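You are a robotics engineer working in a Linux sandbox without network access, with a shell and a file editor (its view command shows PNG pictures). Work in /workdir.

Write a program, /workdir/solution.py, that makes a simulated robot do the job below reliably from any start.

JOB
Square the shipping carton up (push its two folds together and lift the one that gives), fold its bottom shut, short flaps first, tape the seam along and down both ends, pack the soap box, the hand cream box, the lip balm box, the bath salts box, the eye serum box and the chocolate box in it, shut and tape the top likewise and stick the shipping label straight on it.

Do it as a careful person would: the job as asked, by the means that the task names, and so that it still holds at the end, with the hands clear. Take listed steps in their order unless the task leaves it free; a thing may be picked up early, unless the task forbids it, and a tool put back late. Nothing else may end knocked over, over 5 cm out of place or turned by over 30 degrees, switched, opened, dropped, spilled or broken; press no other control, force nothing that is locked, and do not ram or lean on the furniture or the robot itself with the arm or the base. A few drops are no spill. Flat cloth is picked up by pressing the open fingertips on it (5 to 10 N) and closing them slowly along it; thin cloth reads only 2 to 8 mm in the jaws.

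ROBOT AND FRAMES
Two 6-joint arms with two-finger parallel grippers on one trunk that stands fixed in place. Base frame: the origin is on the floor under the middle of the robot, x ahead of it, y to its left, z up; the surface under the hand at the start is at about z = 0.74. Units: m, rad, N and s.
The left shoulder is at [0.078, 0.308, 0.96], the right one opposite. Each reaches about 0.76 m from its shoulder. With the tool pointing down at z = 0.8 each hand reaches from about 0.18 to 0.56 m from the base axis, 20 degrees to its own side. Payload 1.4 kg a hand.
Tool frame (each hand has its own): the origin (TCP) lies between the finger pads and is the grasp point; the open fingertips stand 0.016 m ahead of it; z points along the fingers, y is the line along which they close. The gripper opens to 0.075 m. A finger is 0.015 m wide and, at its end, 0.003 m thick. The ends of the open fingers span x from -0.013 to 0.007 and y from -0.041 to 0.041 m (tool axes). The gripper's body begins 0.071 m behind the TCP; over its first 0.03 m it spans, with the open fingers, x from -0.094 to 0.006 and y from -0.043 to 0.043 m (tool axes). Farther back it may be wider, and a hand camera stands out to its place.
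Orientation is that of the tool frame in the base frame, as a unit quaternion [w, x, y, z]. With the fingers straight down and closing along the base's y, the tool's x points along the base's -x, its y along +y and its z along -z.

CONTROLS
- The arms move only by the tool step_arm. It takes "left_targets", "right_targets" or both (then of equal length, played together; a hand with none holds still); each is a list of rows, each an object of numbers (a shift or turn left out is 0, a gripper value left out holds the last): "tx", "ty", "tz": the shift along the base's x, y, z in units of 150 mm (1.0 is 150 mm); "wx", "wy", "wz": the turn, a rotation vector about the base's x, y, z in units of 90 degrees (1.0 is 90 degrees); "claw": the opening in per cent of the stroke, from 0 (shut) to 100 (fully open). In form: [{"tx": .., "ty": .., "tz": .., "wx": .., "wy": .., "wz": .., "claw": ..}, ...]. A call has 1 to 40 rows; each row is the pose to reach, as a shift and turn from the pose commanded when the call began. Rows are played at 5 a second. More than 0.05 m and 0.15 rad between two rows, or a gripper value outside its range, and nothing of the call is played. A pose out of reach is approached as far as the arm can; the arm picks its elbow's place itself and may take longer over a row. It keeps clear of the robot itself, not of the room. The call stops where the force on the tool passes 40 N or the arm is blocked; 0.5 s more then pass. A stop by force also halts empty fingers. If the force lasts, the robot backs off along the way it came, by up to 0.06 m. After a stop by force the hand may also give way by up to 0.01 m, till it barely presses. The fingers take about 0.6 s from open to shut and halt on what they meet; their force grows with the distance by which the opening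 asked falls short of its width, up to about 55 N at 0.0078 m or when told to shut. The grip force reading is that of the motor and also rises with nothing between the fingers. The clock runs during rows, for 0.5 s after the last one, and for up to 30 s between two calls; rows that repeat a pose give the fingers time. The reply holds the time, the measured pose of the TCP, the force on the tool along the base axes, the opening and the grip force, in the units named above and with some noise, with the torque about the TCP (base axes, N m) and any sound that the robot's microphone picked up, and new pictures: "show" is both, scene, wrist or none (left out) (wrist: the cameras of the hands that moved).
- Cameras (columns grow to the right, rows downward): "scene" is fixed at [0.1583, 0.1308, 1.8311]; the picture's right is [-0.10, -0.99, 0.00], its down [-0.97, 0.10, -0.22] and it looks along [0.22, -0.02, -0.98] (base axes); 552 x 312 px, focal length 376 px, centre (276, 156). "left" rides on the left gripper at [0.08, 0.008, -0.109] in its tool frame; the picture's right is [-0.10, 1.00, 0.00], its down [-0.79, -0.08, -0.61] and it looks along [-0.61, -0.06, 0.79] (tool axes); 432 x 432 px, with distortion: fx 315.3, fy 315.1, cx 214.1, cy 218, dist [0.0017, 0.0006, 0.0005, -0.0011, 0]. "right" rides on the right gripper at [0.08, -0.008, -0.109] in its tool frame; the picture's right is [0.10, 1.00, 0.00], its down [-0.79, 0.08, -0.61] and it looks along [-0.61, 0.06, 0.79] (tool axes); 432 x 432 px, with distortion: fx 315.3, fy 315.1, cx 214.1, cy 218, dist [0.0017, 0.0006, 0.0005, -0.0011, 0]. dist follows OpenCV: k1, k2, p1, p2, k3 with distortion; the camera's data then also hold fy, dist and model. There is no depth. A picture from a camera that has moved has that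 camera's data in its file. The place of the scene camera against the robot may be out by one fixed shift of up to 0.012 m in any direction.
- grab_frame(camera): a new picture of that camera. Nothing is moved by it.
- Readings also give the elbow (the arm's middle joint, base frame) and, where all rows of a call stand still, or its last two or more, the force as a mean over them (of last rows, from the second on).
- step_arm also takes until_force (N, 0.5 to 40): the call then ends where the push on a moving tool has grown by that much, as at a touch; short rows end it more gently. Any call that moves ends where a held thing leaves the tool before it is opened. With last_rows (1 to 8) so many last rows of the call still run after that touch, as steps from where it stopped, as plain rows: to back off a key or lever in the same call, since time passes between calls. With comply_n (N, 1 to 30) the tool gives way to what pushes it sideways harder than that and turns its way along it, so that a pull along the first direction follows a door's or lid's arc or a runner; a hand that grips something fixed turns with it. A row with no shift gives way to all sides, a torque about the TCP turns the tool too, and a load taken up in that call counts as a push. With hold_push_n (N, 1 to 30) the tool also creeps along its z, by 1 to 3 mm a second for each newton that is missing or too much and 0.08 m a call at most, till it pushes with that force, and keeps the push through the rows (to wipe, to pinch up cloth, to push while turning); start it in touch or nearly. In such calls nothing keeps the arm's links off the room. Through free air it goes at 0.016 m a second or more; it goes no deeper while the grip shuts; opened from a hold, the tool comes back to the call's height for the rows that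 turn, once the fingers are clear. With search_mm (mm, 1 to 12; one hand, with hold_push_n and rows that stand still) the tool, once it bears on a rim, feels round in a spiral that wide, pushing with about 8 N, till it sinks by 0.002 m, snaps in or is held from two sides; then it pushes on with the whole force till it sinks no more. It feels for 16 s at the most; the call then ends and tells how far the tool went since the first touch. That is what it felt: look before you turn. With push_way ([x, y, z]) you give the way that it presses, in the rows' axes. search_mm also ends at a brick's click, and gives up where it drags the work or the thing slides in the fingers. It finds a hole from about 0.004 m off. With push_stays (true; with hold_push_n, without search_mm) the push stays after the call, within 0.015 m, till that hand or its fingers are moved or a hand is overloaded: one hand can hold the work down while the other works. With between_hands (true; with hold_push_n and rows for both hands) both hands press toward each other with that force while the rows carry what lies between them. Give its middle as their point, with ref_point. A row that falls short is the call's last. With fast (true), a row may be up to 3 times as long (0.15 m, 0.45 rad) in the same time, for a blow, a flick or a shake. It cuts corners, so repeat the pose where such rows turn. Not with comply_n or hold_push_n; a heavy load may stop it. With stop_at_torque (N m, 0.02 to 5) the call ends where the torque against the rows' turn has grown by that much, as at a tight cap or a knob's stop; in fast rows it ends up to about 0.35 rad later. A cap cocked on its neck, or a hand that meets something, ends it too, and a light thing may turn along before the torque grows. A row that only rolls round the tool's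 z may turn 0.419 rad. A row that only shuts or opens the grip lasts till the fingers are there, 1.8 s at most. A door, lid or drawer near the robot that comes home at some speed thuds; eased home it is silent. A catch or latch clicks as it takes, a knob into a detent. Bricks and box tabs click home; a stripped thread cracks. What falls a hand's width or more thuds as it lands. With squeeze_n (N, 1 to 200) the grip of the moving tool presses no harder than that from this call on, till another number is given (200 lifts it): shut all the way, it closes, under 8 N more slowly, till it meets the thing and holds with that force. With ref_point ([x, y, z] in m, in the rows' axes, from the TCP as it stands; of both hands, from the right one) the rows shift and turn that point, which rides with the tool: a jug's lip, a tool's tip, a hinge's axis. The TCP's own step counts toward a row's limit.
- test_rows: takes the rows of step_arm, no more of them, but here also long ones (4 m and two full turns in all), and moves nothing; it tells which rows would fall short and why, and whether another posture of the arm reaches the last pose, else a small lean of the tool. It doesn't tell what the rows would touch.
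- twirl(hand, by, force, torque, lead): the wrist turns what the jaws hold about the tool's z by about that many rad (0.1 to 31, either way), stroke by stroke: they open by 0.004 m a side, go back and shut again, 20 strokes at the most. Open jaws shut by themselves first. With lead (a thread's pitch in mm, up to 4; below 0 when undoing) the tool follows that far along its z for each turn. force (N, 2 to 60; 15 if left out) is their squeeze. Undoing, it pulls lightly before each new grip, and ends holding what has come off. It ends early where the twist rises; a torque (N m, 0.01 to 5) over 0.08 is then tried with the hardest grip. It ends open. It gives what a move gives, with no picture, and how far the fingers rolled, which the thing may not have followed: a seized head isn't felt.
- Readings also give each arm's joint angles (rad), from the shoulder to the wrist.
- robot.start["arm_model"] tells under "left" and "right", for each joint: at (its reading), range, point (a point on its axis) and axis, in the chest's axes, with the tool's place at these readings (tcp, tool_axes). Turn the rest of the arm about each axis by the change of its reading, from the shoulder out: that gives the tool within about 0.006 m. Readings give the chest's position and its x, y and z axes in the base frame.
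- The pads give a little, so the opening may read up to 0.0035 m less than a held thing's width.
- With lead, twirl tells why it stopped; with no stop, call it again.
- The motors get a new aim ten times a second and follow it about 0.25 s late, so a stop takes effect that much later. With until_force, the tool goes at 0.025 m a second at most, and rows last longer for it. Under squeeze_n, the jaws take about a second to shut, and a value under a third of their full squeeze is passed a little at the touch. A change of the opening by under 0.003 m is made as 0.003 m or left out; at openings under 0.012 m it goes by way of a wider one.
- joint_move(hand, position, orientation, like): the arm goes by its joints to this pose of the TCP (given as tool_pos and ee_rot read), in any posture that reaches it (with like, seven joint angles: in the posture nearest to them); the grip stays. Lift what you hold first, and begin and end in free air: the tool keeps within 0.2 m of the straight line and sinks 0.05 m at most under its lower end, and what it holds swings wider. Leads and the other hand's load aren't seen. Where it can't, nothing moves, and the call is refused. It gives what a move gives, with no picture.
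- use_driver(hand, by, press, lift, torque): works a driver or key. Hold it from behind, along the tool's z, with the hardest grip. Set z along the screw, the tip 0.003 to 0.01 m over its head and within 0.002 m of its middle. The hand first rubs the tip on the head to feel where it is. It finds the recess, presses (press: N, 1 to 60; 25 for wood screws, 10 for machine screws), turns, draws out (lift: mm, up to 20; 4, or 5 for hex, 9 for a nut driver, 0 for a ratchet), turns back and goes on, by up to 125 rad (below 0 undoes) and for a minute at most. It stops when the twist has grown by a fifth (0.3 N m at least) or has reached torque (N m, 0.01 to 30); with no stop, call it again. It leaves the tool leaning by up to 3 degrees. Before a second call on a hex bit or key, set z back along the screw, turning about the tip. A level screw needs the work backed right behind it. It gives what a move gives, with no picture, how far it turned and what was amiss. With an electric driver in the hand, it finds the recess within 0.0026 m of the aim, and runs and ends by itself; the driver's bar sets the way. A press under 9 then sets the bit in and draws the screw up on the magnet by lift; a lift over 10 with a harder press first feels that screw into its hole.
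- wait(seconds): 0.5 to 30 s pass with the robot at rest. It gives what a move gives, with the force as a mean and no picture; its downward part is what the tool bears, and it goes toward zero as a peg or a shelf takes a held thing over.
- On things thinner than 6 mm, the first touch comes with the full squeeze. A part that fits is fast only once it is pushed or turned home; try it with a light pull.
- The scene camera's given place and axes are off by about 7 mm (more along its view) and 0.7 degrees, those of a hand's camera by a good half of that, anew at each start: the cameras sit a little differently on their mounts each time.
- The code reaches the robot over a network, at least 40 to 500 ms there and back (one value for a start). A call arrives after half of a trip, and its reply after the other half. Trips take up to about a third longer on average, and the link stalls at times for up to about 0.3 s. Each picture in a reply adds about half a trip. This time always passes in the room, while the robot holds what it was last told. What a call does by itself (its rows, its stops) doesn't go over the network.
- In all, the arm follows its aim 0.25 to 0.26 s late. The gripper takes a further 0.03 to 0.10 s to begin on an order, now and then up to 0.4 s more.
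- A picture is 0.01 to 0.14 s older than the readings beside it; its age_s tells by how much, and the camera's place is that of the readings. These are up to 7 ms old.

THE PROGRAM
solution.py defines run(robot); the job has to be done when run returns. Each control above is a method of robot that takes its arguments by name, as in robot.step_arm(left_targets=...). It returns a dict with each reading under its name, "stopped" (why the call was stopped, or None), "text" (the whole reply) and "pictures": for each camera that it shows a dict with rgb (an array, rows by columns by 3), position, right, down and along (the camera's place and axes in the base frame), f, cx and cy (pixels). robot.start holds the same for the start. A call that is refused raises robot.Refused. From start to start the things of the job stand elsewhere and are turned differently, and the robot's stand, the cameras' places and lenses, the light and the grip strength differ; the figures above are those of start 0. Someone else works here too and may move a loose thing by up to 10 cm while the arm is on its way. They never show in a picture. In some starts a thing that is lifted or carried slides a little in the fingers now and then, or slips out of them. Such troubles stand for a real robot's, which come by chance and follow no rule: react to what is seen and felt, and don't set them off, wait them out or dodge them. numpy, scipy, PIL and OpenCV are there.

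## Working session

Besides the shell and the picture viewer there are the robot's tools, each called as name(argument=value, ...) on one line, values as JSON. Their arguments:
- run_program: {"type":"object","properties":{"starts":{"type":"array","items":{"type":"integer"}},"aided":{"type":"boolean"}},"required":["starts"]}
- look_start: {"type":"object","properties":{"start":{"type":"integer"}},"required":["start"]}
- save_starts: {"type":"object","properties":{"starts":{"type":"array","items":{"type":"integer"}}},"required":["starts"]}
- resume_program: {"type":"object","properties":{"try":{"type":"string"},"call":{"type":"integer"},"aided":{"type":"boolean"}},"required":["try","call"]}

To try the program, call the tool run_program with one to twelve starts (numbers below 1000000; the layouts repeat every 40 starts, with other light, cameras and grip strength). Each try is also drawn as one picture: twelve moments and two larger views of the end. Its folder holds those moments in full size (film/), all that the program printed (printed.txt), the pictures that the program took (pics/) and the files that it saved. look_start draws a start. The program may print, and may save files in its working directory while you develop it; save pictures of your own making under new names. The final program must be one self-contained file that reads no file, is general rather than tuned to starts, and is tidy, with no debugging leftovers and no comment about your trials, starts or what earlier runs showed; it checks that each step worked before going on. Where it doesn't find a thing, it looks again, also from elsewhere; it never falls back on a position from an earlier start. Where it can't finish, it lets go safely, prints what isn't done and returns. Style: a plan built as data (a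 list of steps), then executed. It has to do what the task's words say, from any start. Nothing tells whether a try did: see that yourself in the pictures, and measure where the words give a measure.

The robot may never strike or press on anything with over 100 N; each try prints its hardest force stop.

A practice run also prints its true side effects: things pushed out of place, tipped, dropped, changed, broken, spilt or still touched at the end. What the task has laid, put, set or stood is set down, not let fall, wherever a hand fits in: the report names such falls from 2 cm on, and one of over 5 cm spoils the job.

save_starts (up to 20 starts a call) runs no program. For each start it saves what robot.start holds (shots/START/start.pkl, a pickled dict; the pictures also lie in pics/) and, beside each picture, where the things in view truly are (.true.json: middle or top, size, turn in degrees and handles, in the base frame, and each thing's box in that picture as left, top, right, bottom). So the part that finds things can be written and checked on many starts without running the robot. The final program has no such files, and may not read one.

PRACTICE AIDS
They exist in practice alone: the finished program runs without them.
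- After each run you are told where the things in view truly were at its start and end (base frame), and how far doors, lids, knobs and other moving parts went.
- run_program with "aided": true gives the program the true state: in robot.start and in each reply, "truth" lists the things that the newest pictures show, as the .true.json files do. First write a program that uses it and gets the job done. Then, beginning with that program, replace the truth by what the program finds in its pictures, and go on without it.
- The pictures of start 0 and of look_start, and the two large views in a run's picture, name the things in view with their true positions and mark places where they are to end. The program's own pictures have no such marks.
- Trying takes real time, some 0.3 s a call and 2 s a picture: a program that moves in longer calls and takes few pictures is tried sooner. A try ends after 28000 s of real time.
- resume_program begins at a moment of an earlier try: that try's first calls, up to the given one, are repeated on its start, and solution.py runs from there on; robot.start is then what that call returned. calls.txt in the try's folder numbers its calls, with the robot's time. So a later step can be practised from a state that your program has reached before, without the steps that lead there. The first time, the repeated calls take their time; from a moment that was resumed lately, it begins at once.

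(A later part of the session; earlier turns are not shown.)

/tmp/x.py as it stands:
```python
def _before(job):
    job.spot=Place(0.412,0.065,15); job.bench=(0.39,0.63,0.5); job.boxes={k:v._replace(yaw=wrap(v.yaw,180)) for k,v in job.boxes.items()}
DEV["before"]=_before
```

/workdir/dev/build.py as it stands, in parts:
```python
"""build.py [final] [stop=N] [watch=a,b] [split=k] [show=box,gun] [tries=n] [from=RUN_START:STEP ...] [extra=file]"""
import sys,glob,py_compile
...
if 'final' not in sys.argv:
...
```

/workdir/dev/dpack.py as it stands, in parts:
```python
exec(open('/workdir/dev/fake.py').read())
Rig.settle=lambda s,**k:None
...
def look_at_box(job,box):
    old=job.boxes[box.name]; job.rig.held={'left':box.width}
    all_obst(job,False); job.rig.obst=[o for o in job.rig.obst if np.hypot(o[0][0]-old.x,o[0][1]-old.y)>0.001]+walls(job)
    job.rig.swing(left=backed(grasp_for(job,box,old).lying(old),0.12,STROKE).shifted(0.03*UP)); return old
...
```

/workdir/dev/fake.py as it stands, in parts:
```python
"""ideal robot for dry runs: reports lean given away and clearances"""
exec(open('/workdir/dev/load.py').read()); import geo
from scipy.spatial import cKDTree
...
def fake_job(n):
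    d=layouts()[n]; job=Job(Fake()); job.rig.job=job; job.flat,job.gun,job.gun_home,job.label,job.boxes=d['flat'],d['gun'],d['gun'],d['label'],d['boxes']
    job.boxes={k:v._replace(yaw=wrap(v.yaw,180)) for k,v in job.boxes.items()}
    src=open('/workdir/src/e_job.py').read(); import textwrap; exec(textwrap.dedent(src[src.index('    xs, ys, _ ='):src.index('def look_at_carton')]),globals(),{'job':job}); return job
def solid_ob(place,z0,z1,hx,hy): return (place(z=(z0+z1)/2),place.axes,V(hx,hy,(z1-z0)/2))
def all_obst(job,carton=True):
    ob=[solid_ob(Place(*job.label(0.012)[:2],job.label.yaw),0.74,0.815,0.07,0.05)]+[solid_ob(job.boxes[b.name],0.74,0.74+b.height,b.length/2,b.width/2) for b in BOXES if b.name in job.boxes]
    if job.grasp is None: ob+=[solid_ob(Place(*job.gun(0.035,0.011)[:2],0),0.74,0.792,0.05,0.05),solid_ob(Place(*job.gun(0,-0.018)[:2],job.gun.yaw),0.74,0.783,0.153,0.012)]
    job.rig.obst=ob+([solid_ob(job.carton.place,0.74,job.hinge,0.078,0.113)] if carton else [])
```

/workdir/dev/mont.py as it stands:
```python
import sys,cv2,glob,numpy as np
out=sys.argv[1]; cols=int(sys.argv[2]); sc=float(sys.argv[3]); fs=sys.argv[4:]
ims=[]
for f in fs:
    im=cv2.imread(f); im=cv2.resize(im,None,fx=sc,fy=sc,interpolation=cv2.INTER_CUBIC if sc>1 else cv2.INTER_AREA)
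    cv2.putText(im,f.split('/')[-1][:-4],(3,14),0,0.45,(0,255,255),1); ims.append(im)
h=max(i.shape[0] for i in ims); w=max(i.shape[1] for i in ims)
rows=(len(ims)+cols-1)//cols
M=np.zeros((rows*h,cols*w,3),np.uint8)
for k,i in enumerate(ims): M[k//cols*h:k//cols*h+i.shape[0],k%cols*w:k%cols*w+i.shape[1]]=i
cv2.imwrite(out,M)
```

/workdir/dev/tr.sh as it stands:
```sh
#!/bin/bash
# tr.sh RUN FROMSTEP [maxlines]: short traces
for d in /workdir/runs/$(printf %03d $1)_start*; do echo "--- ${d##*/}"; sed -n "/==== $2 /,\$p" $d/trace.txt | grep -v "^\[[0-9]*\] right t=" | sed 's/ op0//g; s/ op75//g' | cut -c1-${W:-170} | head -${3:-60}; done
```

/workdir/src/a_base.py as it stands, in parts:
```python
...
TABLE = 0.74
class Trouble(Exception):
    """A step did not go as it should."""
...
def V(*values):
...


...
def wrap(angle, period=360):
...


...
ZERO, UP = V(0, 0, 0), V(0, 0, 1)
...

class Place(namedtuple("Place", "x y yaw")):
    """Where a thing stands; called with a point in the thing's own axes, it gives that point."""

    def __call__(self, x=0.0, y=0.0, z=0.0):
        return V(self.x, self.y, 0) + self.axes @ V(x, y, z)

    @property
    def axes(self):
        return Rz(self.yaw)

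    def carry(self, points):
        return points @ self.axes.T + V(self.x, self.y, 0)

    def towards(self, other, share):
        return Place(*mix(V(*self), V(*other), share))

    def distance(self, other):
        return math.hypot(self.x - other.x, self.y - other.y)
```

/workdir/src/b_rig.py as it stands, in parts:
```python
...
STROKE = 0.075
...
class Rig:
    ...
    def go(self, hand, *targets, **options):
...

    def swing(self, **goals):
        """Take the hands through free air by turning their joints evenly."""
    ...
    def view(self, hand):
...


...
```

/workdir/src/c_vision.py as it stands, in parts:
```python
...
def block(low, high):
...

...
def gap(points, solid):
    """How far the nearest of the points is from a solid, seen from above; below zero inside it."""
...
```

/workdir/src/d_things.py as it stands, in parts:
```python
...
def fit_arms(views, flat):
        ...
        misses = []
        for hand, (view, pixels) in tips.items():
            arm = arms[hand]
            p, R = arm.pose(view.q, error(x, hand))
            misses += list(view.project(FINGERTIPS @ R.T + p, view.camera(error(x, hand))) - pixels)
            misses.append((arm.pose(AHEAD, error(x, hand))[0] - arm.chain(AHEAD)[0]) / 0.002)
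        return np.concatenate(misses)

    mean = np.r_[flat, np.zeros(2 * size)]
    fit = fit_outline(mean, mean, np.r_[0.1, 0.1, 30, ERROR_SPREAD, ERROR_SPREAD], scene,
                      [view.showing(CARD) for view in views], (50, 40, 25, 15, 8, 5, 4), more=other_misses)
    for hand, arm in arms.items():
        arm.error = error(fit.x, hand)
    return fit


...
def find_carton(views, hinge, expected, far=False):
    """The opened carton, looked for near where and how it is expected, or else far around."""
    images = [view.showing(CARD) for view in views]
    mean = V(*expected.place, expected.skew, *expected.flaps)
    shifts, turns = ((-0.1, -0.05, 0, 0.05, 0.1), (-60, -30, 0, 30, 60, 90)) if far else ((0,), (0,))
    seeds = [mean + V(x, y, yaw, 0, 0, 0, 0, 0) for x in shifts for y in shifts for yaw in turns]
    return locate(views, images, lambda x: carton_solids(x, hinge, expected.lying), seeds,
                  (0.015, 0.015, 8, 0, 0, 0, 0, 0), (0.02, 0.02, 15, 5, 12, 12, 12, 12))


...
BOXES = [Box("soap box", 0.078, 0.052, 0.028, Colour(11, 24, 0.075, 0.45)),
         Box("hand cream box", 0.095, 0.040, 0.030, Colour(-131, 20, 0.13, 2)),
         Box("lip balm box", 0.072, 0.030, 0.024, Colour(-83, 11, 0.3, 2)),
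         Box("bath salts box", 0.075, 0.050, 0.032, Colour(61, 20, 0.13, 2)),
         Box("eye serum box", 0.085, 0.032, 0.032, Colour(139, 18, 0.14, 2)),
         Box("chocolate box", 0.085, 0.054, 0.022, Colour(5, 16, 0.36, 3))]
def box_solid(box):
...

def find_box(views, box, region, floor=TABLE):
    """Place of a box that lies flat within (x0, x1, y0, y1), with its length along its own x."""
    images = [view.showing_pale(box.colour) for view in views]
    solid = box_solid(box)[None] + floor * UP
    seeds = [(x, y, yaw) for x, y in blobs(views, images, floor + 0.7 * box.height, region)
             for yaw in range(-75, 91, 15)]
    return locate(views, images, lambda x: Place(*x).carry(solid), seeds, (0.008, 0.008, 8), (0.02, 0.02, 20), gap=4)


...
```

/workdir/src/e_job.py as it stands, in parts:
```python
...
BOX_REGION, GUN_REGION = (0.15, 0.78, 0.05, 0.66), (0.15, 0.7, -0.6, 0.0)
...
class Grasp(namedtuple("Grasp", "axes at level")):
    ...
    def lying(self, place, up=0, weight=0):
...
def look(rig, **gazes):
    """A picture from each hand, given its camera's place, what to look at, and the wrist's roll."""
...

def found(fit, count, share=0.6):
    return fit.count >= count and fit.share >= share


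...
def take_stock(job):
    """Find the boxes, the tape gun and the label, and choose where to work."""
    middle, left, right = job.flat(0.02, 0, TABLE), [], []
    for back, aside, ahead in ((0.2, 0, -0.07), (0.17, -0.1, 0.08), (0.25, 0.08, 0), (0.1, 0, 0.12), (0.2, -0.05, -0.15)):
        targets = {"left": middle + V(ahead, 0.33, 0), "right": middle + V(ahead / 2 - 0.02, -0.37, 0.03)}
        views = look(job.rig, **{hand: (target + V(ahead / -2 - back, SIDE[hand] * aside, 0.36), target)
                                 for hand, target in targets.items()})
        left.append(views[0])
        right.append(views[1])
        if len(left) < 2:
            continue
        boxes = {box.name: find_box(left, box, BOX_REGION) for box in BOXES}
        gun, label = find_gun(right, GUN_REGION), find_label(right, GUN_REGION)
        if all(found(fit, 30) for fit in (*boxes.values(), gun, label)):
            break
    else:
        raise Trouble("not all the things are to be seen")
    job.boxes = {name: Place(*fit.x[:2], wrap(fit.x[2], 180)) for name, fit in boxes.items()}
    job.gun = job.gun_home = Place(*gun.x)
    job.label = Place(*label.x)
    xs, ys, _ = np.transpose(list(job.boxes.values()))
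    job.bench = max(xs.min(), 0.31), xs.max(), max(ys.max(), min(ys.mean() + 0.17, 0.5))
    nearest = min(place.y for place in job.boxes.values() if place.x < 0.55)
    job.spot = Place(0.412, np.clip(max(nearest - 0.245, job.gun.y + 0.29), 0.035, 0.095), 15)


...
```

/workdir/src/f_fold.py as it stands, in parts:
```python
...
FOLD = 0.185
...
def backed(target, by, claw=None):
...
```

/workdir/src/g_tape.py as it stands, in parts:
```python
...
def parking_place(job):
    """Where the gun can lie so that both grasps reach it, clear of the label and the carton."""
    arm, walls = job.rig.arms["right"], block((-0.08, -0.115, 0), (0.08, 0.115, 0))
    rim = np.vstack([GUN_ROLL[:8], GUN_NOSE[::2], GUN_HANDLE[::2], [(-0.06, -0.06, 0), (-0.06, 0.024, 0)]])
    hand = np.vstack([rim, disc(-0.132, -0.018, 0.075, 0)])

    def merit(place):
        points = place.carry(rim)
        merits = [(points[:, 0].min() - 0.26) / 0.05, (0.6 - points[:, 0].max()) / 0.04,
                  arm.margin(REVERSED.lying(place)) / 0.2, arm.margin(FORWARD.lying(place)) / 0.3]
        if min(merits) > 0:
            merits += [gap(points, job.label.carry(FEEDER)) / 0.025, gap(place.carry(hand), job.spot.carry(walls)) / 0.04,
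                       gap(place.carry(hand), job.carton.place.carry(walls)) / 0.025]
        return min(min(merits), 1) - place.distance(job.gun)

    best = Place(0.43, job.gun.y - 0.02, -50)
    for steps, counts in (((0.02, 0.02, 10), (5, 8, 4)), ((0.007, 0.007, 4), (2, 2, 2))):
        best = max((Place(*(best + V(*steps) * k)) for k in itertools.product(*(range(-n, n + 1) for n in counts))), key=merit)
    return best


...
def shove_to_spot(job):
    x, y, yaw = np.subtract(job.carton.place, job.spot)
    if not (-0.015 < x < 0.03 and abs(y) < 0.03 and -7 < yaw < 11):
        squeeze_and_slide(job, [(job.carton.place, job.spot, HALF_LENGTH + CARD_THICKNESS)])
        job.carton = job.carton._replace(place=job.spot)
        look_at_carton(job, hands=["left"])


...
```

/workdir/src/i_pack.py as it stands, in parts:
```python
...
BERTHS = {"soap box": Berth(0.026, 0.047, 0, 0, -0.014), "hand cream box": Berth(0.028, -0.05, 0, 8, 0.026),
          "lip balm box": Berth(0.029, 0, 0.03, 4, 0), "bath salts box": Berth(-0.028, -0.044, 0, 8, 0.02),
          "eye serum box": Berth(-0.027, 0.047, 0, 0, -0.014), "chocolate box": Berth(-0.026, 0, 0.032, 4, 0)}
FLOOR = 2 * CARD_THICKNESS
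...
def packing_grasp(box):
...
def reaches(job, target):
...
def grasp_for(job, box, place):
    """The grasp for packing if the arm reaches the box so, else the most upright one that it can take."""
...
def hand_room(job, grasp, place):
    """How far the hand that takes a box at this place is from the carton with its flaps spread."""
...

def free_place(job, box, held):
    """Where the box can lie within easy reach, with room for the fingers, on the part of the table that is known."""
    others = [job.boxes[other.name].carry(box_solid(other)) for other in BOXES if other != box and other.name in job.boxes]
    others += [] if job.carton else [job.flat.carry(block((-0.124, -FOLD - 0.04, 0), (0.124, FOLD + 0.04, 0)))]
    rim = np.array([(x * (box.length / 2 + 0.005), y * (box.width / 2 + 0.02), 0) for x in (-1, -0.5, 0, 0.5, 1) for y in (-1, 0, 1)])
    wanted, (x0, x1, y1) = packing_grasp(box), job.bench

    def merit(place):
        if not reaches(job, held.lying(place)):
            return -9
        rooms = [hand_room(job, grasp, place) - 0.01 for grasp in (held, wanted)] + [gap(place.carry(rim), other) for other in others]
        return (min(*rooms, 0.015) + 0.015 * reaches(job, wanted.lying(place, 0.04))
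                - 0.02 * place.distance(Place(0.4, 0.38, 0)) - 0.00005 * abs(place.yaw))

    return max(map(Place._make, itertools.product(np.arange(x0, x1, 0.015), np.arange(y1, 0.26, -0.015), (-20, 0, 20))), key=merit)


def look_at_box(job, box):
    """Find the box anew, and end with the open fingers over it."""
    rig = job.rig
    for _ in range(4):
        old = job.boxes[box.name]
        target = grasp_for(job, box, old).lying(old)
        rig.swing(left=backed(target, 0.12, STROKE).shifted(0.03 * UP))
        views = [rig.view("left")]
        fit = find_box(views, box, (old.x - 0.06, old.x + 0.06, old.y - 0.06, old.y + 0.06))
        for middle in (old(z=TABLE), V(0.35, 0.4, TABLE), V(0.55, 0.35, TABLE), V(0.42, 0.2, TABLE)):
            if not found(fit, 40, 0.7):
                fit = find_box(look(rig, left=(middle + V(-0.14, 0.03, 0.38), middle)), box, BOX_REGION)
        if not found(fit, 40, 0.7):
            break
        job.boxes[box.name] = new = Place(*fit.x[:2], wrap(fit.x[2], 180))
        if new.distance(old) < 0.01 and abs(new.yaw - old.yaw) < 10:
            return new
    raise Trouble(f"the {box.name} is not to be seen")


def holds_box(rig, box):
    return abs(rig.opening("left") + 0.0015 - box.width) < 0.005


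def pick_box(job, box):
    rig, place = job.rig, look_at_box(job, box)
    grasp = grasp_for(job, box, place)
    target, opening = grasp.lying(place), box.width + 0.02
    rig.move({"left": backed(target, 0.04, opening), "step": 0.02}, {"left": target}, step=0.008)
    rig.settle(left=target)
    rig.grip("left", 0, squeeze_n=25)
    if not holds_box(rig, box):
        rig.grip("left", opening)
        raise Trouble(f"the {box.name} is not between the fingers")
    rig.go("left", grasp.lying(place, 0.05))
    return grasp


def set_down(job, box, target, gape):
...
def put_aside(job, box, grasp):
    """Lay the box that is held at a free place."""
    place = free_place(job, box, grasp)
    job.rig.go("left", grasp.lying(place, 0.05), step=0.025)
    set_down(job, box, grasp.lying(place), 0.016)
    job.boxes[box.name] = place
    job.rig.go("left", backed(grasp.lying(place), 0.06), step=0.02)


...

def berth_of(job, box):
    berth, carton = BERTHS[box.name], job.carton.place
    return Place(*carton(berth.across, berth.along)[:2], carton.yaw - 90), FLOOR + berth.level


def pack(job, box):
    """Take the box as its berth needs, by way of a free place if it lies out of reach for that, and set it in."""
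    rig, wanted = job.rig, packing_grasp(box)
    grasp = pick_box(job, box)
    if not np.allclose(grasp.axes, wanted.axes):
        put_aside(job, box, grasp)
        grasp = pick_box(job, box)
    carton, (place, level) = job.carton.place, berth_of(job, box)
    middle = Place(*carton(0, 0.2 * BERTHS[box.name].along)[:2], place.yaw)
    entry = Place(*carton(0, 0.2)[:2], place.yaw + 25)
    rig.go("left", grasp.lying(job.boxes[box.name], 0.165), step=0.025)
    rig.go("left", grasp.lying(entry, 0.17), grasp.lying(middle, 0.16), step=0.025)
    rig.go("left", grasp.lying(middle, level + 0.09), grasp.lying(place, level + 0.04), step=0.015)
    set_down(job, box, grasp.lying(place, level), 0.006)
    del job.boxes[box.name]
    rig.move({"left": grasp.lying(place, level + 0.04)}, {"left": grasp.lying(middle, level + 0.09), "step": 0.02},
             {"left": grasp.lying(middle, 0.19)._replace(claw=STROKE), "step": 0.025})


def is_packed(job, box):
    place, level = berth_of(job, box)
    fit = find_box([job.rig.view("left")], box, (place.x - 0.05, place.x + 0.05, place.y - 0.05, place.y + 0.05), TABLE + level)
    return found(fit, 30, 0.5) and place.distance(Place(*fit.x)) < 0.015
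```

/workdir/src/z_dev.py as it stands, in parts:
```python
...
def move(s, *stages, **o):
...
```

```bash
cd /workdir; python3 - <<'E'
def sub(p,*pairs):
    p='/workdir/'+p; s=open(p).read()
    for a,b in pairs:
        assert a in s,(p,a)
        s=s.replace(a,b)
    open(p,'w').write(s)
sub('src/a_base.py',('namedtuple("Place", "x y yaw")','namedtuple("Place", "x y yaw raised", defaults=[0.0])'),
    ('return V(self.x, self.y, 0) + self.axes @ V(x, y, z)','return self.carry(V(x, y, z))'),
    ('return points @ self.axes.T + V(self.x, self.y, 0)','return points @ self.axes.T + V(self.x, self.y, self.raised)'))
sub('src/d_things.py',('np.r_[flat, np.zeros(2 * size)]','np.r_[flat[:3], np.zeros(2 * size)]'),('V(*expected.place, expected.skew','V(*expected.place[:3], expected.skew'))
sub('src/g_tape.py',('x, y, yaw = np.subtract(job.carton.place, job.spot)','x, y, yaw, _ = np.subtract(job.carton.place, job.spot)'),('best + V(*steps) * k','best[:3] + V(*steps) * k'))
sub('src/e_job.py',('xs, ys, _ = np.transpose(list(job.boxes.values()))','xs, ys, _, _ = np.transpose(list(job.boxes.values()))'))
s=open('/workdir/src/i_pack.py').read()
a=s.index('def free_place'); b=s.index('def holds_box')
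s=s[:a]+'''def free_place(job, box, held):
    """Where the box can lie within easy reach: on the known part of the table, or else on a box that is packed later."""
    rest = [other for other in BOXES if other != box and other.name in job.boxes]
    solids = [job.boxes[other.name].carry(box_solid(other)) for other in rest]
    solids += [] if job.carton else [job.flat.carry(block((-0.124, -FOLD - 0.04, 0), (0.124, FOLD + 0.04, 0.01)))]
    rim = np.array([(x * (box.length / 2 + 0.005), y * (box.width / 2 + 0.02), 0) for x in (-1, -0.5, 0, 0.5, 1) for y in (-1, 0, 1)])
    wanted, (x0, x1, y1) = packing_grasp(box), job.bench

    def merit(place):
        if not reaches(job, held.lying(place)):
            return -9
        rooms = [hand_room(job, grasp, place) - 0.01 for grasp in (held, wanted)]
        rooms += [gap(place.carry(rim), solid) for solid in solids if not place.raised or solid[:, 2].max() > place.raised + 0.011]
        return (min(*rooms, 0.015) + 0.015 * reaches(job, wanted.lying(place, 0.04)) - 0.012 * bool(place.raised)
                - 0.02 * place.distance(Place(0.4, 0.38, 0)) - 0.00005 * abs(place.yaw))

    grid = itertools.product(np.arange(x0, x1, 0.015), np.arange(y1, 0.26, -0.015), (-20, 0, 20))
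    tops = [job.boxes[other.name]._replace(raised=other.height) for other in rest if BOXES.index(other) > BOXES.index(box)]
    return max([Place(*place) for place in grid] + [top for top in tops if not job.boxes_on(top)], key=merit)


def look_at_box(job, box):
    """Find the box anew, and end with the open fingers over it."""
    rig = job.rig
    for _ in range(4):
        old = job.boxes[box.name]
        rig.swing(left=backed(grasp_for(job, box, old).lying(old, 0.03), 0.12, STROKE))
        fit, raised = find_box([rig.view("left")], box, around(old, 0.06), old.raised), old.raised
        for middle in (old(z=TABLE), V(0.35, 0.4, TABLE), V(0.55, 0.35, TABLE), V(0.42, 0.2, TABLE)):
            if not found(fit, 40, 0.7):
                fit, raised = find_box(look(rig, left=(middle + V(-0.14, 0.03, 0.38), middle)), box, BOX_REGION), 0
        if not found(fit, 40, 0.7):
            break
        job.boxes[box.name] = new = Place(*fit.x[:2], wrap(fit.x[2], 180), raised)
        if new.distance(old) < 0.01 and abs(new.yaw - old.yaw) < 10:
            return new
    raise Trouble(f"the {box.name} is not to be seen")


'''+s[b:]
s=s.replace(" + [top for top in tops if not job.boxes_on(top)]"," + tops")
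s=s.replace('''    tops = [job.boxes[other.name]._replace(raised=other.height) for other in rest if BOXES.index(other) > BOXES.index(box)]''','''    tops = [job.boxes[other.name]._replace(raised=other.height) for other in rest
            if BOXES.index(other) > BOXES.index(box) and not job.boxes[other.name].raised]''')
a=s.index('def berth_of')
s=s[:a]+'''def berth_of(job, box):
    berth, carton = BERTHS[box.name], job.carton.place
    return Place(*carton(berth.across, berth.along)[:2], carton.yaw - 90, FLOOR + berth.level)


def pack(job, box):
    """Take the box as its berth needs, by way of a free place if it lies out of reach for that, and set it in."""
    rig, wanted = job.rig, packing_grasp(box)
    grasp = pick_box(job, box)
    if not np.allclose(grasp.axes, wanted.axes):
        put_aside(job, box, grasp)
        grasp = pick_box(job, box)
    carton, place = job.carton.place, berth_of(job, box)
    middle = Place(*carton(0, 0.2 * BERTHS[box.name].along)[:2], place.yaw)
    entry = Place(*carton(0, 0.2)[:2], place.yaw + 25)
    rig.go("left", grasp.lying(job.boxes[box.name]._replace(raised=0.165)), grasp.lying(entry, 0.17), grasp.lying(middle, 0.16), step=0.025)
    rig.go("left", grasp.lying(middle, place.raised + 0.09), grasp.lying(place, 0.04), step=0.015)
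    set_down(job, box, grasp.lying(place), 0.006)
    del job.boxes[box.name]
    rig.move({"left": grasp.lying(place, 0.04)}, {"left": grasp.lying(middle, place.raised + 0.09), "step": 0.02},
             {"left": grasp.lying(middle, 0.19)._replace(claw=STROKE), "step": 0.025})


def is_packed(job, box):
    place = berth_of(job, box)
    fit = find_box([job.rig.view("left")], box, around(place, 0.05), place.raised)
    return found(fit, 30, 0.5) and place.distance(Place(*fit.x)) < 0.015
'''
s=s.replace('''    job.rig.go("left", grasp.lying(place, 0.05), step=0.025)
''','''    height = 0.05 + max(other.raised for other in (place, *job.boxes.values()))
    job.rig.go("left", *(grasp.lying(at._replace(raised=height)) for at in (job.boxes[box.name], place)), step=0.025)
''')
s=s.replace('''    rig.go("left", grasp.lying(place, 0.05))
    return grasp''','''    rig.go("left", grasp.lying(place, 0.03))
    return grasp''')
open('/workdir/src/i_pack.py','w').write(s)
sub('src/d_things.py',('def find_box(views, box, region, floor=TABLE):','def find_box(views, box, region, raised=0):'),
   ('    solid = box_solid(box)[None] + floor * UP\n','    floor = TABLE + raised\n    solid = box_solid(box)[None] + floor * UP\n'))
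sub('src/e_job.py',('def found(fit','''def around(place, reach):
    return place.x - reach, place.x + reach, place.y - reach, place.y + reach


def found(fit'''))
sub('dev/fake.py',("'    xs, ys, _ ='","'    xs, ys, _, _ ='"),("solid_ob(job.boxes[b.name],0.74,0.74+b.height","solid_ob(job.boxes[b.name],0.74,0.74+b.height"))
sub('dev/dpack.py',("np.hypot(o[0][0]-old.x,o[0][1]-old.y)>0.001","np.linalg.norm(o[0]-old(z=0.74+box.height/2))>0.001"),(",g{min(",",{'TOP' if p.raised else ''}g{min("))
E
timeout 570 python3 dev/dpack.py 1,4,14,15,20,23,24,28,29,35 2>&1 | cut -c1-200; python3 dev/build.py from=76_13:14 shift=1 tries=1 show=box extra=/tmp/x.py
```

```text
1 y0.043 eye0>(0.40,0.47,g44) | soa-15>(0.46,0.32,g22) han-21>(0.36,0.39,TOPg10) clear 2 2 3 4 5 6 2s
4 y0.095 | soa-9>(0.37,0.36,g-0) han-6>(0.46,0.41,g19) cho9>(0.40,0.38,g99) clear 1 4 3 4 5 6 2s
14 y0.095 | soa-9>(0.33,0.35,g32) han0>(0.34,0.50,g13) clear 6 4 3 4 5 6 2s
15 y0.035 soa-9>(0.45,0.41,g15) lip4>(0.31,0.29,g29) eye0>(0.49,0.34,g9) | cho12>(0.40,0.38,g99) clear 6 4 3 4 5 6 2s
20 y0.035 eye0>(0.40,0.44,g30) | han-6>(0.51,0.29,g29) clear 6 4 -1 4 5 6 2s
23 y0.035 soa0>(0.41,0.40,g44) lip4>(0.51,0.40,g30) eye21>(0.50,0.38,g-8) | cho18>(0.41,0.38,g99) clear 2 4 -2 4 5 6 2s
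24 y0.095 | soa-9>(0.31,0.34,g14) han-9>(0.49,0.34,g26) eye3>(0.40,0.38,g89) cho6>(0.40,0.38,g99) clear 5 4 3 4 5 6 2s
28 y0.095 eye6>(0.51,0.45,g-14) | han-3>(0.40,0.36,g41) cho6>(0.40,0.39,g99) clear 6 4 -0 4 5 6 2s
29 y0.095 soa0>(0.40,0.38,g35) | eye24>(0.40,0.38,g99) cho33>(0.40,0.38,g99) clear 6 4 3 4 -0 6 2s
35 y0.095 | soa-30>(0.34,0.33,g-10) han-15>(0.37,0.37,TOPg13) clear -8 4 3 4 5 6 1s
resume 076_start13 call 114
1678 lines
```

```bash
cd /workdir; cat > dev/ed.py <<'E'
def sub(p,*pairs):
    p='/workdir/'+p; s=open(p).read()
    for a,b in pairs:
        assert a in s,(p,a)
        s=s.replace(a,b)
    open(p,'w').write(s)
def cut(p,a,b,new):
    p='/workdir/'+p; s=open(p).read(); i=s.index(a); j=s.index(b,i) if b else len(s); open(p,'w').write(s[:i]+new+s[j:])
E
python3 - <<'E'
exec(open('/workdir/dev/ed.py').read())
sub('src/i_pack.py',("return (min(*rooms, 0.015) + 0.015","return (min(*rooms, 5 * min(rooms), 0.015) + 0.015"))
E
timeout 570 python3 dev/dpack.py 1,4,14,15,20,23,24,28,29,35 2>&1 | cut -c1-200; python3 dev/build.py from=76_13:14 shift=1 tries=1 show=box extra=/tmp/x.py
```

```text
1 y0.043 eye0>(0.40,0.47,g44) | soa-15>(0.46,0.32,g22) han-21>(0.36,0.39,TOPg10) clear 2 2 3 4 5 6 2s
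4 y0.095 | soa-9>(0.37,0.36,g-0) han-6>(0.46,0.41,g19) cho9>(0.40,0.38,g99) clear 1 4 3 4 5 6 2s
14 y0.095 | soa-9>(0.33,0.35,g32) han0>(0.34,0.50,g13) clear 6 4 3 4 5 6 2s
15 y0.035 soa-9>(0.45,0.41,g15) lip4>(0.31,0.29,g29) eye0>(0.49,0.34,g9) | cho12>(0.40,0.38,g99) clear 6 4 3 4 5 6 2s
20 y0.035 eye0>(0.40,0.44,g30) | han-6>(0.51,0.29,g29) clear 6 4 -1 4 5 6 2s
23 y0.035 soa0>(0.41,0.40,g44) lip4>(0.51,0.40,g30) eye21>(0.50,0.38,g-8) | cho18>(0.41,0.38,g99) clear 2 4 -2 4 5 6 2s
24 y0.095 | soa-9>(0.31,0.34,g14) han-9>(0.49,0.34,g26) eye3>(0.40,0.38,g89) cho6>(0.40,0.38,g99) clear 5 4 3 4 5 6 2s
28 y0.095 eye6>(0.51,0.48,g28) | han-3>(0.40,0.36,g41) cho6>(0.40,0.39,g99) clear 6 4 2 4 5 6 2s
29 y0.095 soa0>(0.40,0.38,g35) | eye24>(0.40,0.38,g99) cho33>(0.40,0.38,g99) clear 6 4 3 4 -0 6 2s
35 y0.095 | soa-30>(0.34,0.33,g-10) han-15>(0.37,0.37,TOPg13) clear -8 4 3 4 5 6 1s
resume 076_start13 call 114
1678 lines
```

resume_program(try="076_start13", call=114, aided=true)

```text
start 13: the program ran to its end; ended at 598 s after 136 calls; force stops 0; side effects: none; picture: runs/078_start13/film.png
truly, at the start (base frame, m): shipping carton middle [0.485, 0.11, 0.742], turned -90.0 degrees; soap box middle [0.39, 0.31, 0.754], turned -86.0 degrees; shipping carton inside top [0.443, 0.11, 0.818], turned -90.0 degrees; hand cream box middle [0.39, 0.405, 0.755], turned -95.0 degrees; lip balm box middle [0.512, 0.31, 0.752], turned -93.0 degrees; bath salts box middle [0.512, 0.405, 0.756], turned -84.0 degrees; eye serum box middle [0.634, 0.31, 0.756], turned -88.0 degrees; chocolate box middle [0.634, 0.405, 0.751], turned -94.0 degrees; shipping label middle [0.47, -0.41, 0.815], turned -90.0 degrees; shipping carton back bottom flap middle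 [0.399, -0.04, 0.751], turned to 0.0 degrees (shut 90.0, open 0.0); shipping carton front bottom flap middle [0.399, 0.11, 0.742], turned to 0.0 degrees (shut 90.0, open 0.0); shipping carton left bottom flap middle [0.403, 0.145, 0.748], turned to 0.0 degrees (shut 90.0, open 0.0); shipping carton back wall middle [0.485, -0.04, 0.751], turned to 178.0 degrees (shut 90.0, open 0.0); shipping carton left wall middle [0.485, 0.145, 0.748], turned to 2.0 degrees (shut 90.0, open 0.0); shipping carton back top flap middle [0.571, -0.04, 0.751], turned to 0.0 degrees (shut 90.0, open 0.0); shipping carton front top flap middle [0.571, 0.11, 0.742], turned to 0.0 degrees (shut 90.0, open 0.0)
truly, at the end (base frame, m): shipping carton middle [0.328, 0.042, 0.79], turned 99.0 degrees; soap box middle [0.414, 0.105, 0.761], turned -171.0 degrees; hand cream box middle [0.442, 0.012, 0.762], turned -171.0 degrees; lip balm box middle [0.438, 0.066, 0.788], turned -159.0 degrees; bath salts box middle [0.394, 0.019, 0.763], turned -171.0 degrees; eye serum box middle [0.38, 0.097, 0.791], turned -166.0 degrees; chocolate box middle [0.389, 0.043, 0.813], turned -167.0 degrees; shipping label middle [0.47, -0.41, 0.815], turned -90.0 degrees; shipping carton back top flap middle [0.479, 0.065, 0.876], turned to 1.3 degrees (shut 90.0, open 0.0); shipping carton front top flap middle [0.327, 0.042, 0.876], turned to -1.5 degrees (shut 90.0, open 0.0); shipping carton right top flap middle [0.381, 0.198, 0.851], turned to -64.3 degrees (shut 90.0, open 0.0); shipping carton back wall middle [0.48, 0.065, 0.79], turned to 89.1 degrees (shut 90.0, open 0.0); shipping carton left top flap middle [0.428, -0.09, 0.852], turned to -62.9 degrees (shut 90.0, open 0.0); shipping carton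 right wall middle [0.386, 0.164, 0.79], turned to 90.9 degrees (shut 90.0, open 0.0); shipping carton left wall middle [0.423, -0.057, 0.79], turned to 90.9 degrees (shut 90.0, open 0.0); shipping carton back bottom flap middle [0.443, 0.059, 0.742], turned to 90.0 degrees (shut 90.0, open 0.0)
truly, parts that move: shipping carton back bottom flap turns from 90 (shut) to 0 (open) degrees: 0 at the start, -19.8 to 90.3 on the way, 90 at the end; shipping carton front bottom flap turns from 90 (shut) to 0 (open) degrees: 0 at the start, -1.1 to 90.3 on the way, 90 at the end; shipping carton left bottom flap turns from 90 (shut) to 0 (open) degrees: 0 at the start, 0 to 137.9 on the way, 89.7 at the end; shipping carton back wall turns from 90 (shut) to 0 (open) degrees: 178 at the start, 45 to 178 on the way, 89.1 at the end; shipping carton left wall turns from 90 (shut) to 0 (open) degrees: 2 at the start, 2 to 135 on the way, 90.9 at the end; shipping carton back top flap turns from 90 (shut) to 0 (open) degrees: 0 at the start, -3.2 to 1.8 on the way, 1.3 at the end; shipping carton front top flap turns from 90 (shut) to 0 (open) degrees: 0 at the start, -2.4 to 5.3 on the way, -1.5 at the end; shipping carton left top flap turns from 90 (shut) to 0 (open) degrees: 0 at the start, -106.9 to 0 on the way, -62.9 at the end
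pack the chocolate box: its check failed
FAILED 22 pack the chocolate box
```

```bash
cd /workdir; W=230 bash dev/tr.sh 78 17 150 | sed -E 's/ (Bb|Bt|Bw|Fb|Ft|Lb|Lt|Lw|Rb|Rt|Rw)[-0-9.]+//g' | grep -v "^\[[0-9]*\] left t=" | head -100; ls runs/078_start13/pics/*.png | tail -22
```

```text
--- 078_start13
==== 17 pack the soap box
[133] t=395 | l [0.404 0.313 0.914] e[-1 -0  1] r0 F[-4  0 -0] 
    fit [0.389 0.311 4.08 ] share 0.78 n 68
[135] t=398 | l [0.403 0.311 0.766] e[-0 -1  3] r0 F[ 1 -1  0] op72 
[136] t=399 | l [0.404 0.311 0.762] e[ 0 -2  3] r0 F[ 0 -1  0] op72 
[137] t=401 | l [0.403 0.311 0.761] e[-1 -2  1] r0 F[-1  2  0] op52 
[138] t=403 | l [0.4   0.311 0.789] e[-4 -1 -4] r1 F[-0  0 -2] op52 
[139] t=408 | l [0.409 0.057 0.923] e[-1  1  0] r1 F[-2  2 -3] op52 
[140] t=410 | l [0.428 0.095 0.811] e[-0 -2  1] r0 F[-3  1  0] op52 
[141] t=412 | l [0.429 0.095 0.779] e[ 1 -2  1] r0 F[-2  1  0] op52 
[142] t=412 | l [0.428 0.098 0.776] e[ 1 -2 -1] r1 F[ 0  0 -1] op52 
[143] t=413 | l [0.428 0.098 0.776] e[ 1 -2 -4] r0 F[ 2 -1  0] op52 
[144] t=414 | l [0.431 0.096 0.773] e[ 4 -4  6] r1 F[-0 -0 -0] op52 
[145] t=416 | l [0.431 0.096 0.773] e[ 3 -3  6] r1 F[-1  1  0] op58 
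[146] t=419 | l [0.41  0.054 0.954] e[ 1 -1  1] r0 F[-4  4 -1] 
    fit [  0.425   0.109 -79.503] share 1.00 n 48
==== 18 pack the hand cream box
[148] t=422 | l [0.353 0.406 0.912] e[ 3 -5 -0] r1 F[ 2 -0  0] 
    fit [ 0.391  0.409 -4.647] share 1.00 n 80
[150] t=425 | l [0.365 0.411 0.763] e[-1  0  0] r0 F[ 0 -0  1] op60 
[151] t=427 | l [0.366 0.41  0.762] e[ 1 -1 -1] r0 F[0 0 1] op40 
[152] t=429 | l [0.363 0.409 0.787] e[-3 -2 -6] r1 F[-0  0 -1] op40 
[153] t=434 | l [0.404 0.075 0.922] e[-2 -1 -1] r1 F[-5  3 -3] op40 
[154] t=436 | l [0.438 0.045 0.81 ] e[-3  3 -0] r0 F[-2  2 -1] op40 
[155] t=438 | l [0.439 0.042 0.78 ] e[-2  0  2] r0 F[-0  0  0] op40 
[156] t=438 | l [0.44  0.043 0.776] e[-2  2 -0] r0 F[-2  2 -0] op40 
[157] t=439 | l [0.442 0.043 0.778] e[-1  3 -0] r0 F[-0  0 -1] op40 
[158] t=440 | l [0.442 0.042 0.768] e[-1  1  1] r0 F[-1  1  1] op40 
[159] t=442 | l [0.443 0.041 0.768] e[0 1 2] r0 F[-1  0  1] op46 
[160] t=445 | l [0.405 0.075 0.95 ] e[-0 -2 -3] r0 F[1 0 0] 
    fit [  0.449   0.007 -79.387] share 0.79 n 53
==== 19 pack the lip balm box
[162] t=449 | l [0.507 0.311 0.913] e[-0 -2  1] r1 F[-6  0 -2] 
    fit [ 0.514  0.312 -2.845] share 1.00 n 65
[164] t=452 | l [0.514 0.31  0.766] e[-0 -2  3] r0 F[-1 -0  1] op50 
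[165] t=453 | l [0.514 0.312 0.763] e[ 0 -2  3] r0 F[-1 -0  0] op50 
[166] t=455 | l [0.515 0.312 0.762] e[ 2 -1  2] r0 F[ 1 -1  1] op29 
[167] t=457 | l [0.513 0.311 0.787] e[-0 -0 -6] r0 F[ 4  1 -0] op29 
[168] t=462 | l [0.406 0.062 0.921] e[-2  1 -2] r1 F[-3  2 -2] op29 
[169] t=464 | l [0.433 0.066 0.842] e[-4 -0  2] r0 F[-2  1  0] op29 
[170] t=465 | l [0.437 0.063 0.812] e[-0 -2  4] r0 F[1 0 1] op29 
[171] t=466 | l [0.437 0.066 0.809] e[-0 -2  4] r0 F[-0  0 -0] op29 
[172] t=467 | l [0.438 0.066 0.797] e[ 1 -2  4] r0 F[ 3 -2  1] op29 
[173] t=468 | l [0.437 0.066 0.796] e[ 0 -2  4] r0 F[-0  0 -0] op36 
[174] t=471 | l [0.41  0.06  0.952] e[ 1 -0 -1] r0 F[-3  2 -3] 
    fit [  0.438   0.063 -79.921] share 0.83 n 55
==== 20 pack the bath salts box
[176] t=474 | l [0.48  0.402 0.908] e[ 2 -2 -4] r0 F[3 1 1] 
    fit [0.514 0.407 6.382] share 1.00 n 78
[178] t=477 | l [0.496 0.405 0.767] e[1 1 4] r0 F[0 0 1] op70 
[179] t=478 | l [0.495 0.403 0.764] e[ 2 -1  4] r1 F[0 0 0] op70 
[180] t=479 | l [0.494 0.403 0.762] e[ 2 -2  3] r0 F[-2 -0  0] op70 
[181] t=481 | l [0.494 0.404 0.762] e[ 2 -1  3] r0 F[-0  0  1] op50 
[182] t=483 | l [0.49  0.402 0.787] e[-4 -3 -6] r1 F[ 1  1 -3] op50 
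[183] t=488 | l [0.405 0.072 0.919] e[-1  0 -4] r1 F[-2  2 -3] op50 
[184] t=491 | l [0.389 0.033 0.811] e[4 1 1] r1 F[ 2 -0  0] op50 
[185] t=492 | l [0.388 0.032 0.794] e[ 3 -0 16] r1 F[1 1 8] op50 
[186] t=493 | l [0.389 0.031 0.793] e[ 7 -1 25] r1 F[-0  0 11] op50 
[187] t=493 | l [0.39  0.031 0.792] e[11 -2 34] r2 F[ 1  2 17] op50 
[188] t=495 | l [0.391 0.03  0.79 ] e[12 -2 44] r3 F[-3  3 16] op50 
[189] t=496 | l [0.395 0.03  0.786] e[16 -3 40] r4 F[-2  1 14] op56 
[190] t=499 | l [0.405 0.071 0.948] e[-2 -1 -5] r1 F[-1  1 -2] 
    fit [  0.383   0.009 -81.691] share 0.51 n 34
==== 21 pack the eye serum box
[192] t=504 | l [0.578 0.309 0.909] e[-2 -2  2] r0 F[-7 -1 -1] 
    fit [0.64  0.312 2.484] share 1.00 n 70
[194] t=507 | l [0.619 0.309 0.767] e[ 0 -2  4] r0 F[-4 -0 -0] op52 
[195] t=508 | l [0.618 0.311 0.762] e[-1 -3  3] r0 F[-2 -0 -0] op52 
[196] t=509 | l [0.618 0.311 0.762] e[-1 -4  3] r0 F[-3 -0  0] op52 
[197] t=511 | l [0.619 0.312 0.76 ] e[ 0 -2  1] r0 F[ 3 -0  1] op31 
[198] t=512 | l [0.614 0.311 0.785] e[-5 -0 -8] r1 F[ 1 -0 -1] op31 
[199] t=515 | l [0.382 0.38  0.813] e[-2 -0 -0] r1 F[ 3  1 -1] op31 
[200] t=517 | l [0.382 0.381 0.773] e[-2  1  2] r0 F[1 0 0] op31 
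[201] t=518 | l [0.381 0.379 0.769] e[-4  0 -0] r1 F[-2  0  1] op31 
[202] t=518 | l [0.384 0.379 0.771] e[-4 -1 -1] r1 F[ 0 -0  0] op31 
[203] t=520 | l [0.386 0.38  0.761] e[-2  0  2] r0 F[-0 -0  1] op31 
[204] t=521 | l [0.387 0.38  0.76 ] e[-1  1  1] r0 F[ 0 -0 -0] op48 
[205] t=522 | l [0.366 0.377 0.818] e[ 1 -3 -2] r0 F[-1 -1 -1] op48 
[206] t=525 | l [0.418 0.379 0.915] e[-1 -1  2] r0 F[-4 -1 -1] 
    fit [0.402 0.38  0.558] share 1.00 n 80
[208] t=528 | l [0.417 0.38  0.767] e[ 1 -0  4] r0 F[-0  0 -0] op52 
[209] t=529 | l [0.416 0.38  0.762] e[ 1 -1  4] r0 F[ 2  0 -0] op52 
[210] t=531 | l [0.415 0.38  0.76 ] e[ 0 -0  1] r0 F[ 0 -0 -0] op31 
[211] t=532 | l [0.413 0.379 0.789] e[-3 -1 -4] r0 F[-0 -1 -2] op31 
[212] t=538 | l [0.409 0.058 0.922] e[-0  2 -1] r1 F[ 3 -2 -0] op31 
[213] t=540 | l [0.379 0.085 0.811] e[ 3 -3  1] r1 F[ 1 -0 -0] op31 
[214] t=541 | l [0.377 0.086 0.792] e[ 1 -2 14] r0 F[-0 -0  8] op31 
[215] t=542 | l [0.377 0.086 0.792] e[ 2 -3 24] r0 F[ 1 -1 13] op31 
[216] t=543 | l [0.377 0.087 0.791] e[ 2 -4 33] r1 F[ 1 -2 18] op31 
[217] t=544 | l [0.377 0.087 0.79 ] e[ 3 -5 44] r1 F[-2 -1 22] op31 
[218] t=546 | l [0.377 0.087 0.793] e[ 3 -5 47] r1 F[-0 -1  1] op38 
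[219] t=550 | l [0.408 0.059 0.956] e[-1  3  3] r0 F[ 0  0 -0] 
    fit [  0.374   0.088 -74.277] share 1.00 n 55
==== 22 pack the chocolate box
[221] t=553 | l [0.575 0.412 0.912] e[ 0 -1  7] r0 F[5 2 1] 
    fit [ 0.639  0.407 -4.086] share 1.00 n 79
[223] t=556 | l [0.617 0.408 0.766] e[-1 -0  3] r0 F[-5 -0  0] 
[224] t=557 | l [0.619 0.407 0.766] e[ 0 -1  6] r0 F[-5 -1  1] 
[225] t=558 | l [0.618 0.408 0.761] e[ 1 -2  4] r0 F[ 0 -1  1] 
runs/078_start13/pics/149_left.png
runs/078_start13/pics/150_right.png
runs/078_start13/pics/158_left.png
runs/078_start13/pics/159_right.png
runs/078_start13/pics/167_left.png
runs/078_start13/pics/168_right.png
runs/078_start13/pics/170_left.png
runs/078_start13/pics/184_left.png
runs/078_start13/pics/186_left.png
runs/078_start13/pics/199_left.png
runs/078_start13/pics/201_left.png
runs/078_start13/pics/214_left.png
runs/078_start13/pics/216_left.png
runs/078_start13/pics/231_left.png
runs/078_start13/pics/233_left.png
runs/078_start13/pics/248_left.png
runs/078_start13/pics/262_left.png
runs/078_start13/pics/264_left.png
runs/078_start13/pics/279_left.png
runs/078_start13/pics/293_left.png
```

```bash
cd /workdir; W=400 bash dev/tr.sh 78 15 250 | sed -E 's/ (Bb|Bt|Bw|Fb|Ft|Lb|Lt|Lw|Rb|Rt|Rw)[-0-9.]+//g' | grep -E "left t=.*C|fit.* .* .* .* .* .* .*share" | cut -c1-330; cd runs/078_start13/pics; python3 /workdir/dev/mont.py /tmp/m.png 3 1 184_left.png 199_left.png 214_left.png 231_left.png 262_left.png 293_left.png
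```

```text
[116] left t=337 C[0.494, 0.117, 0.864] y101 t90 soap[0.39, 0.31, 0.754] y-86.0 t90 in[0.419, 0.103, 0.906] lip[0.512, 0.31, 0.752] y-93.0 t90 bath[0.512, 0.405, 0.756] y-84.0 t90 eye[0.634, 0.31, 0.756] y-88.0 t90 chocolate[0.634, 0.405, 0.751] y-94.0 t90
    fit [ 0.415  0.107 10.76   0.958 88.413 92.13  93.932 83.263] share 0.83 n 283
[124] left t=364 C[0.337, 0.044, 0.79] y100 t90 soap[0.39, 0.31, 0.754] y-86.0 t90 in[0.412, 0.057, 0.748] hand[0.39, 0.405, 0.755] y-95.0 t90 lip[0.512, 0.31, 0.752] y-93.0 t90 bath[0.512, 0.405, 0.756] y-84.0 t90 eye[0.634, 0.31, 0.756] y-88.0 t90 chocolate[0.634, 0.405, 0.751] y-94.0 t90
    fit [ 0.412  0.056 10.104 -1.289  0.472  4.905  2.75   1.143] share 0.82 n 204
[131] left t=389 C[0.336, 0.043, 0.79] y101 t90 soap[0.39, 0.31, 0.754] y-86.0 t90 in[0.411, 0.057, 0.748] hand[0.39, 0.405, 0.755] y-95.0 t90 lip[0.512, 0.31, 0.752] y-93.0 t90 bath[0.512, 0.405, 0.756] y-84.0 t90 eye[0.634, 0.31, 0.756] y-88.0 t90 chocolate[0.634, 0.405, 0.751] y-94.0 t90
    fit [  0.408   0.06   10.515  -0.75  -65.809 -69.086   3.323   0.13 ] share 0.87 n 228
    fit [  0.409   0.061  10.534  -0.596 -65.726 -11.795   3.428  -4.942] share 0.77 n 204
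    fit [  0.409   0.06   10.356  -2.87  -15.549 -66.345   3.385  -0.279] share 0.77 n 213
    fit [  0.408   0.062  10.343  -1.231 -15.519 -11.699   3.527  -5.581] share 0.65 n 182
[134] left t=395 C[0.336, 0.043, 0.79] y101 t90 soap[0.39, 0.31, 0.754] y-86.0 t90 in[0.411, 0.057, 0.748] hand[0.39, 0.405, 0.755] y-95.0 t90 lip[0.512, 0.31, 0.752] y-93.0 t90 bath[0.512, 0.405, 0.756] y-84.0 t90 eye[0.634, 0.31, 0.756] y-88.0 t90 chocolate[0.634, 0.405, 0.751] y-94.0 t90
[147] left t=419 C[0.344, 0.045, 0.79] y100 t90 soap[0.428, 0.108, 0.761] y-170.0 t90 in[0.419, 0.058, 0.748] hand[0.39, 0.405, 0.755] y-95.0 t90 lip[0.512, 0.31, 0.752] y-93.0 t90 bath[0.512, 0.405, 0.756] y-84.0 t90 eye[0.634, 0.31, 0.756] y-88.0 t90 chocolate[0.634, 0.405, 0.751] y-94.0 t90
    fit [  0.425   0.109 -79.503] share 1.00 n 48
[149] left t=422 C[0.344, 0.045, 0.79] y100 t90 in[0.419, 0.058, 0.748] hand[0.39, 0.405, 0.755] y-95.0 t90 lip[0.512, 0.31, 0.752] y-93.0 t90 bath[0.512, 0.405, 0.756] y-84.0 t90 eye[0.634, 0.31, 0.756] y-88.0 t90 chocolate[0.634, 0.405, 0.751] y-94.0 t90
    fit [ 0.391  0.409 -4.647] share 1.00 n 80
[161] left t=445 C[0.344, 0.045, 0.79] y100 t90 soap[0.428, 0.108, 0.761] y-170.0 t90 in[0.419, 0.058, 0.748] hand[0.448, 0.016, 0.762] y-170.0 t90 lip[0.512, 0.31, 0.752] y-93.0 t90 bath[0.512, 0.405, 0.756] y-84.0 t90 eye[0.634, 0.31, 0.756] y-88.0 t90 chocolate[0.634, 0.405, 0.751] y-94.0 t90
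    fit [  0.449   0.007 -79.387] share 0.79 n 53
[163] left t=449 C[0.344, 0.045, 0.79] y100 t90 in[0.419, 0.058, 0.748] hand[0.448, 0.016, 0.762] y-170.0 t90 lip[0.512, 0.31, 0.752] y-93.0 t90 bath[0.512, 0.405, 0.756] y-84.0 t90 eye[0.634, 0.31, 0.756] y-88.0 t90 chocolate[0.634, 0.405, 0.751] y-94.0 t90
    fit [ 0.514  0.312 -2.845] share 1.00 n 65
[175] left t=471 C[0.344, 0.045, 0.79] y100 t90 soap[0.428, 0.108, 0.761] y-170.0 t90 in[0.419, 0.058, 0.748] hand[0.448, 0.017, 0.762] y-170.0 t89 lip[0.439, 0.067, 0.788] y-170.0 t89 bath[0.512, 0.405, 0.756] y-84.0 t90 eye[0.634, 0.31, 0.756] y-88.0 t90 chocolate[0.634, 0.405, 0.751] y-94.0 t90
    fit [  0.438   0.063 -79.921] share 0.83 n 55
[177] left t=474 C[0.344, 0.045, 0.79] y100 t90 in[0.419, 0.058, 0.748] hand[0.448, 0.017, 0.762] y-170.0 t89 lip[0.439, 0.067, 0.788] y-170.0 t89 bath[0.512, 0.405, 0.756] y-84.0 t90 eye[0.634, 0.31, 0.756] y-88.0 t90 chocolate[0.634, 0.405, 0.751] y-94.0 t90
[191] left t=499 C[0.328, 0.042, 0.79] y99 t90 soap[0.414, 0.104, 0.761] y-170.0 t90 in[0.404, 0.055, 0.748] hand[0.439, 0.011, 0.762] y-170.0 t90 lip[0.435, 0.065, 0.789] y-159.0 t88 bath[0.388, 0.017, 0.774] y-167.0 t85 eye[0.634, 0.31, 0.756] y-88.0 t90 chocolate[0.634, 0.405, 0.751] y-94.0 t90
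    fit [  0.383   0.009 -81.691] share 0.51 n 34
[193] left t=504 C[0.328, 0.042, 0.79] y99 t90 in[0.404, 0.055, 0.748] hand[0.439, 0.011, 0.762] y-170.0 t90 lip[0.435, 0.065, 0.789] y-159.0 t88 bath[0.388, 0.017, 0.774] y-167.0 t85 eye[0.634, 0.31, 0.756] y-88.0 t90 chocolate[0.634, 0.405, 0.751] y-94.0 t90
[207] left t=525 C[0.328, 0.042, 0.79] y99 t90 in[0.404, 0.055, 0.748] hand[0.439, 0.011, 0.762] y-170.0 t90 lip[0.435, 0.065, 0.789] y-159.0 t88 bath[0.388, 0.017, 0.774] y-167.0 t85 eye[0.402, 0.378, 0.756] y-90.0 t90 chocolate[0.634, 0.405, 0.751] y-94.0 t90
[220] left t=550 C[0.328, 0.042, 0.79] y99 t90 soap[0.414, 0.105, 0.761] y-171.0 t90 in[0.404, 0.055, 0.748] hand[0.442, 0.012, 0.762] y-171.0 t90 lip[0.438, 0.066, 0.789] y-159.0 t88 bath[0.394, 0.019, 0.763] y-171.0 t85 eye[0.38, 0.096, 0.791] y-166.0 t90 chocolate[0.634, 0.405, 0.751] y-94.0 t90
    fit [  0.374   0.088 -74.277] share 1.00 n 55
[222] left t=553 C[0.328, 0.042, 0.79] y99 t90 in[0.404, 0.055, 0.748] hand[0.442, 0.012, 0.762] y-171.0 t90 lip[0.438, 0.066, 0.789] y-159.0 t88 bath[0.394, 0.019, 0.763] y-171.0 t85 eye[0.38, 0.096, 0.791] y-166.0 t90 chocolate[0.634, 0.405, 0.751] y-94.0 t90
    fit [ 0.639  0.407 -4.086] share 1.00 n 79
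[236] left t=574 C[0.328, 0.042, 0.79] y99 t90 in[0.404, 0.055, 0.748] hand[0.442, 0.012, 0.762] y-171.0 t90 lip[0.438, 0.066, 0.789] y-159.0 t88 bath[0.394, 0.019, 0.763] y-171.0 t85 eye[0.38, 0.096, 0.791] y-166.0 t90 chocolate[0.405, 0.379, 0.751] y-90.0 t90
    fit [ 0.407  0.38  -0.47 ] share 1.00 n 86
[250] left t=598 C[0.328, 0.042, 0.79] y99 t90 soap[0.414, 0.105, 0.761] y-171.0 t90 in[0.404, 0.055, 0.748] hand[0.442, 0.012, 0.762] y-171.0 t90 lip[0.438, 0.066, 0.788] y-159.0 t88 bath[0.394, 0.019, 0.763] y-171.0 t85 eye[0.38, 0.097, 0.791] y-166.0 t90 chocolate[0.389, 0.043, 0.813] y-167.0 t126
    fit [  0.388   0.031 -76.944] share 0.49 n 40
```

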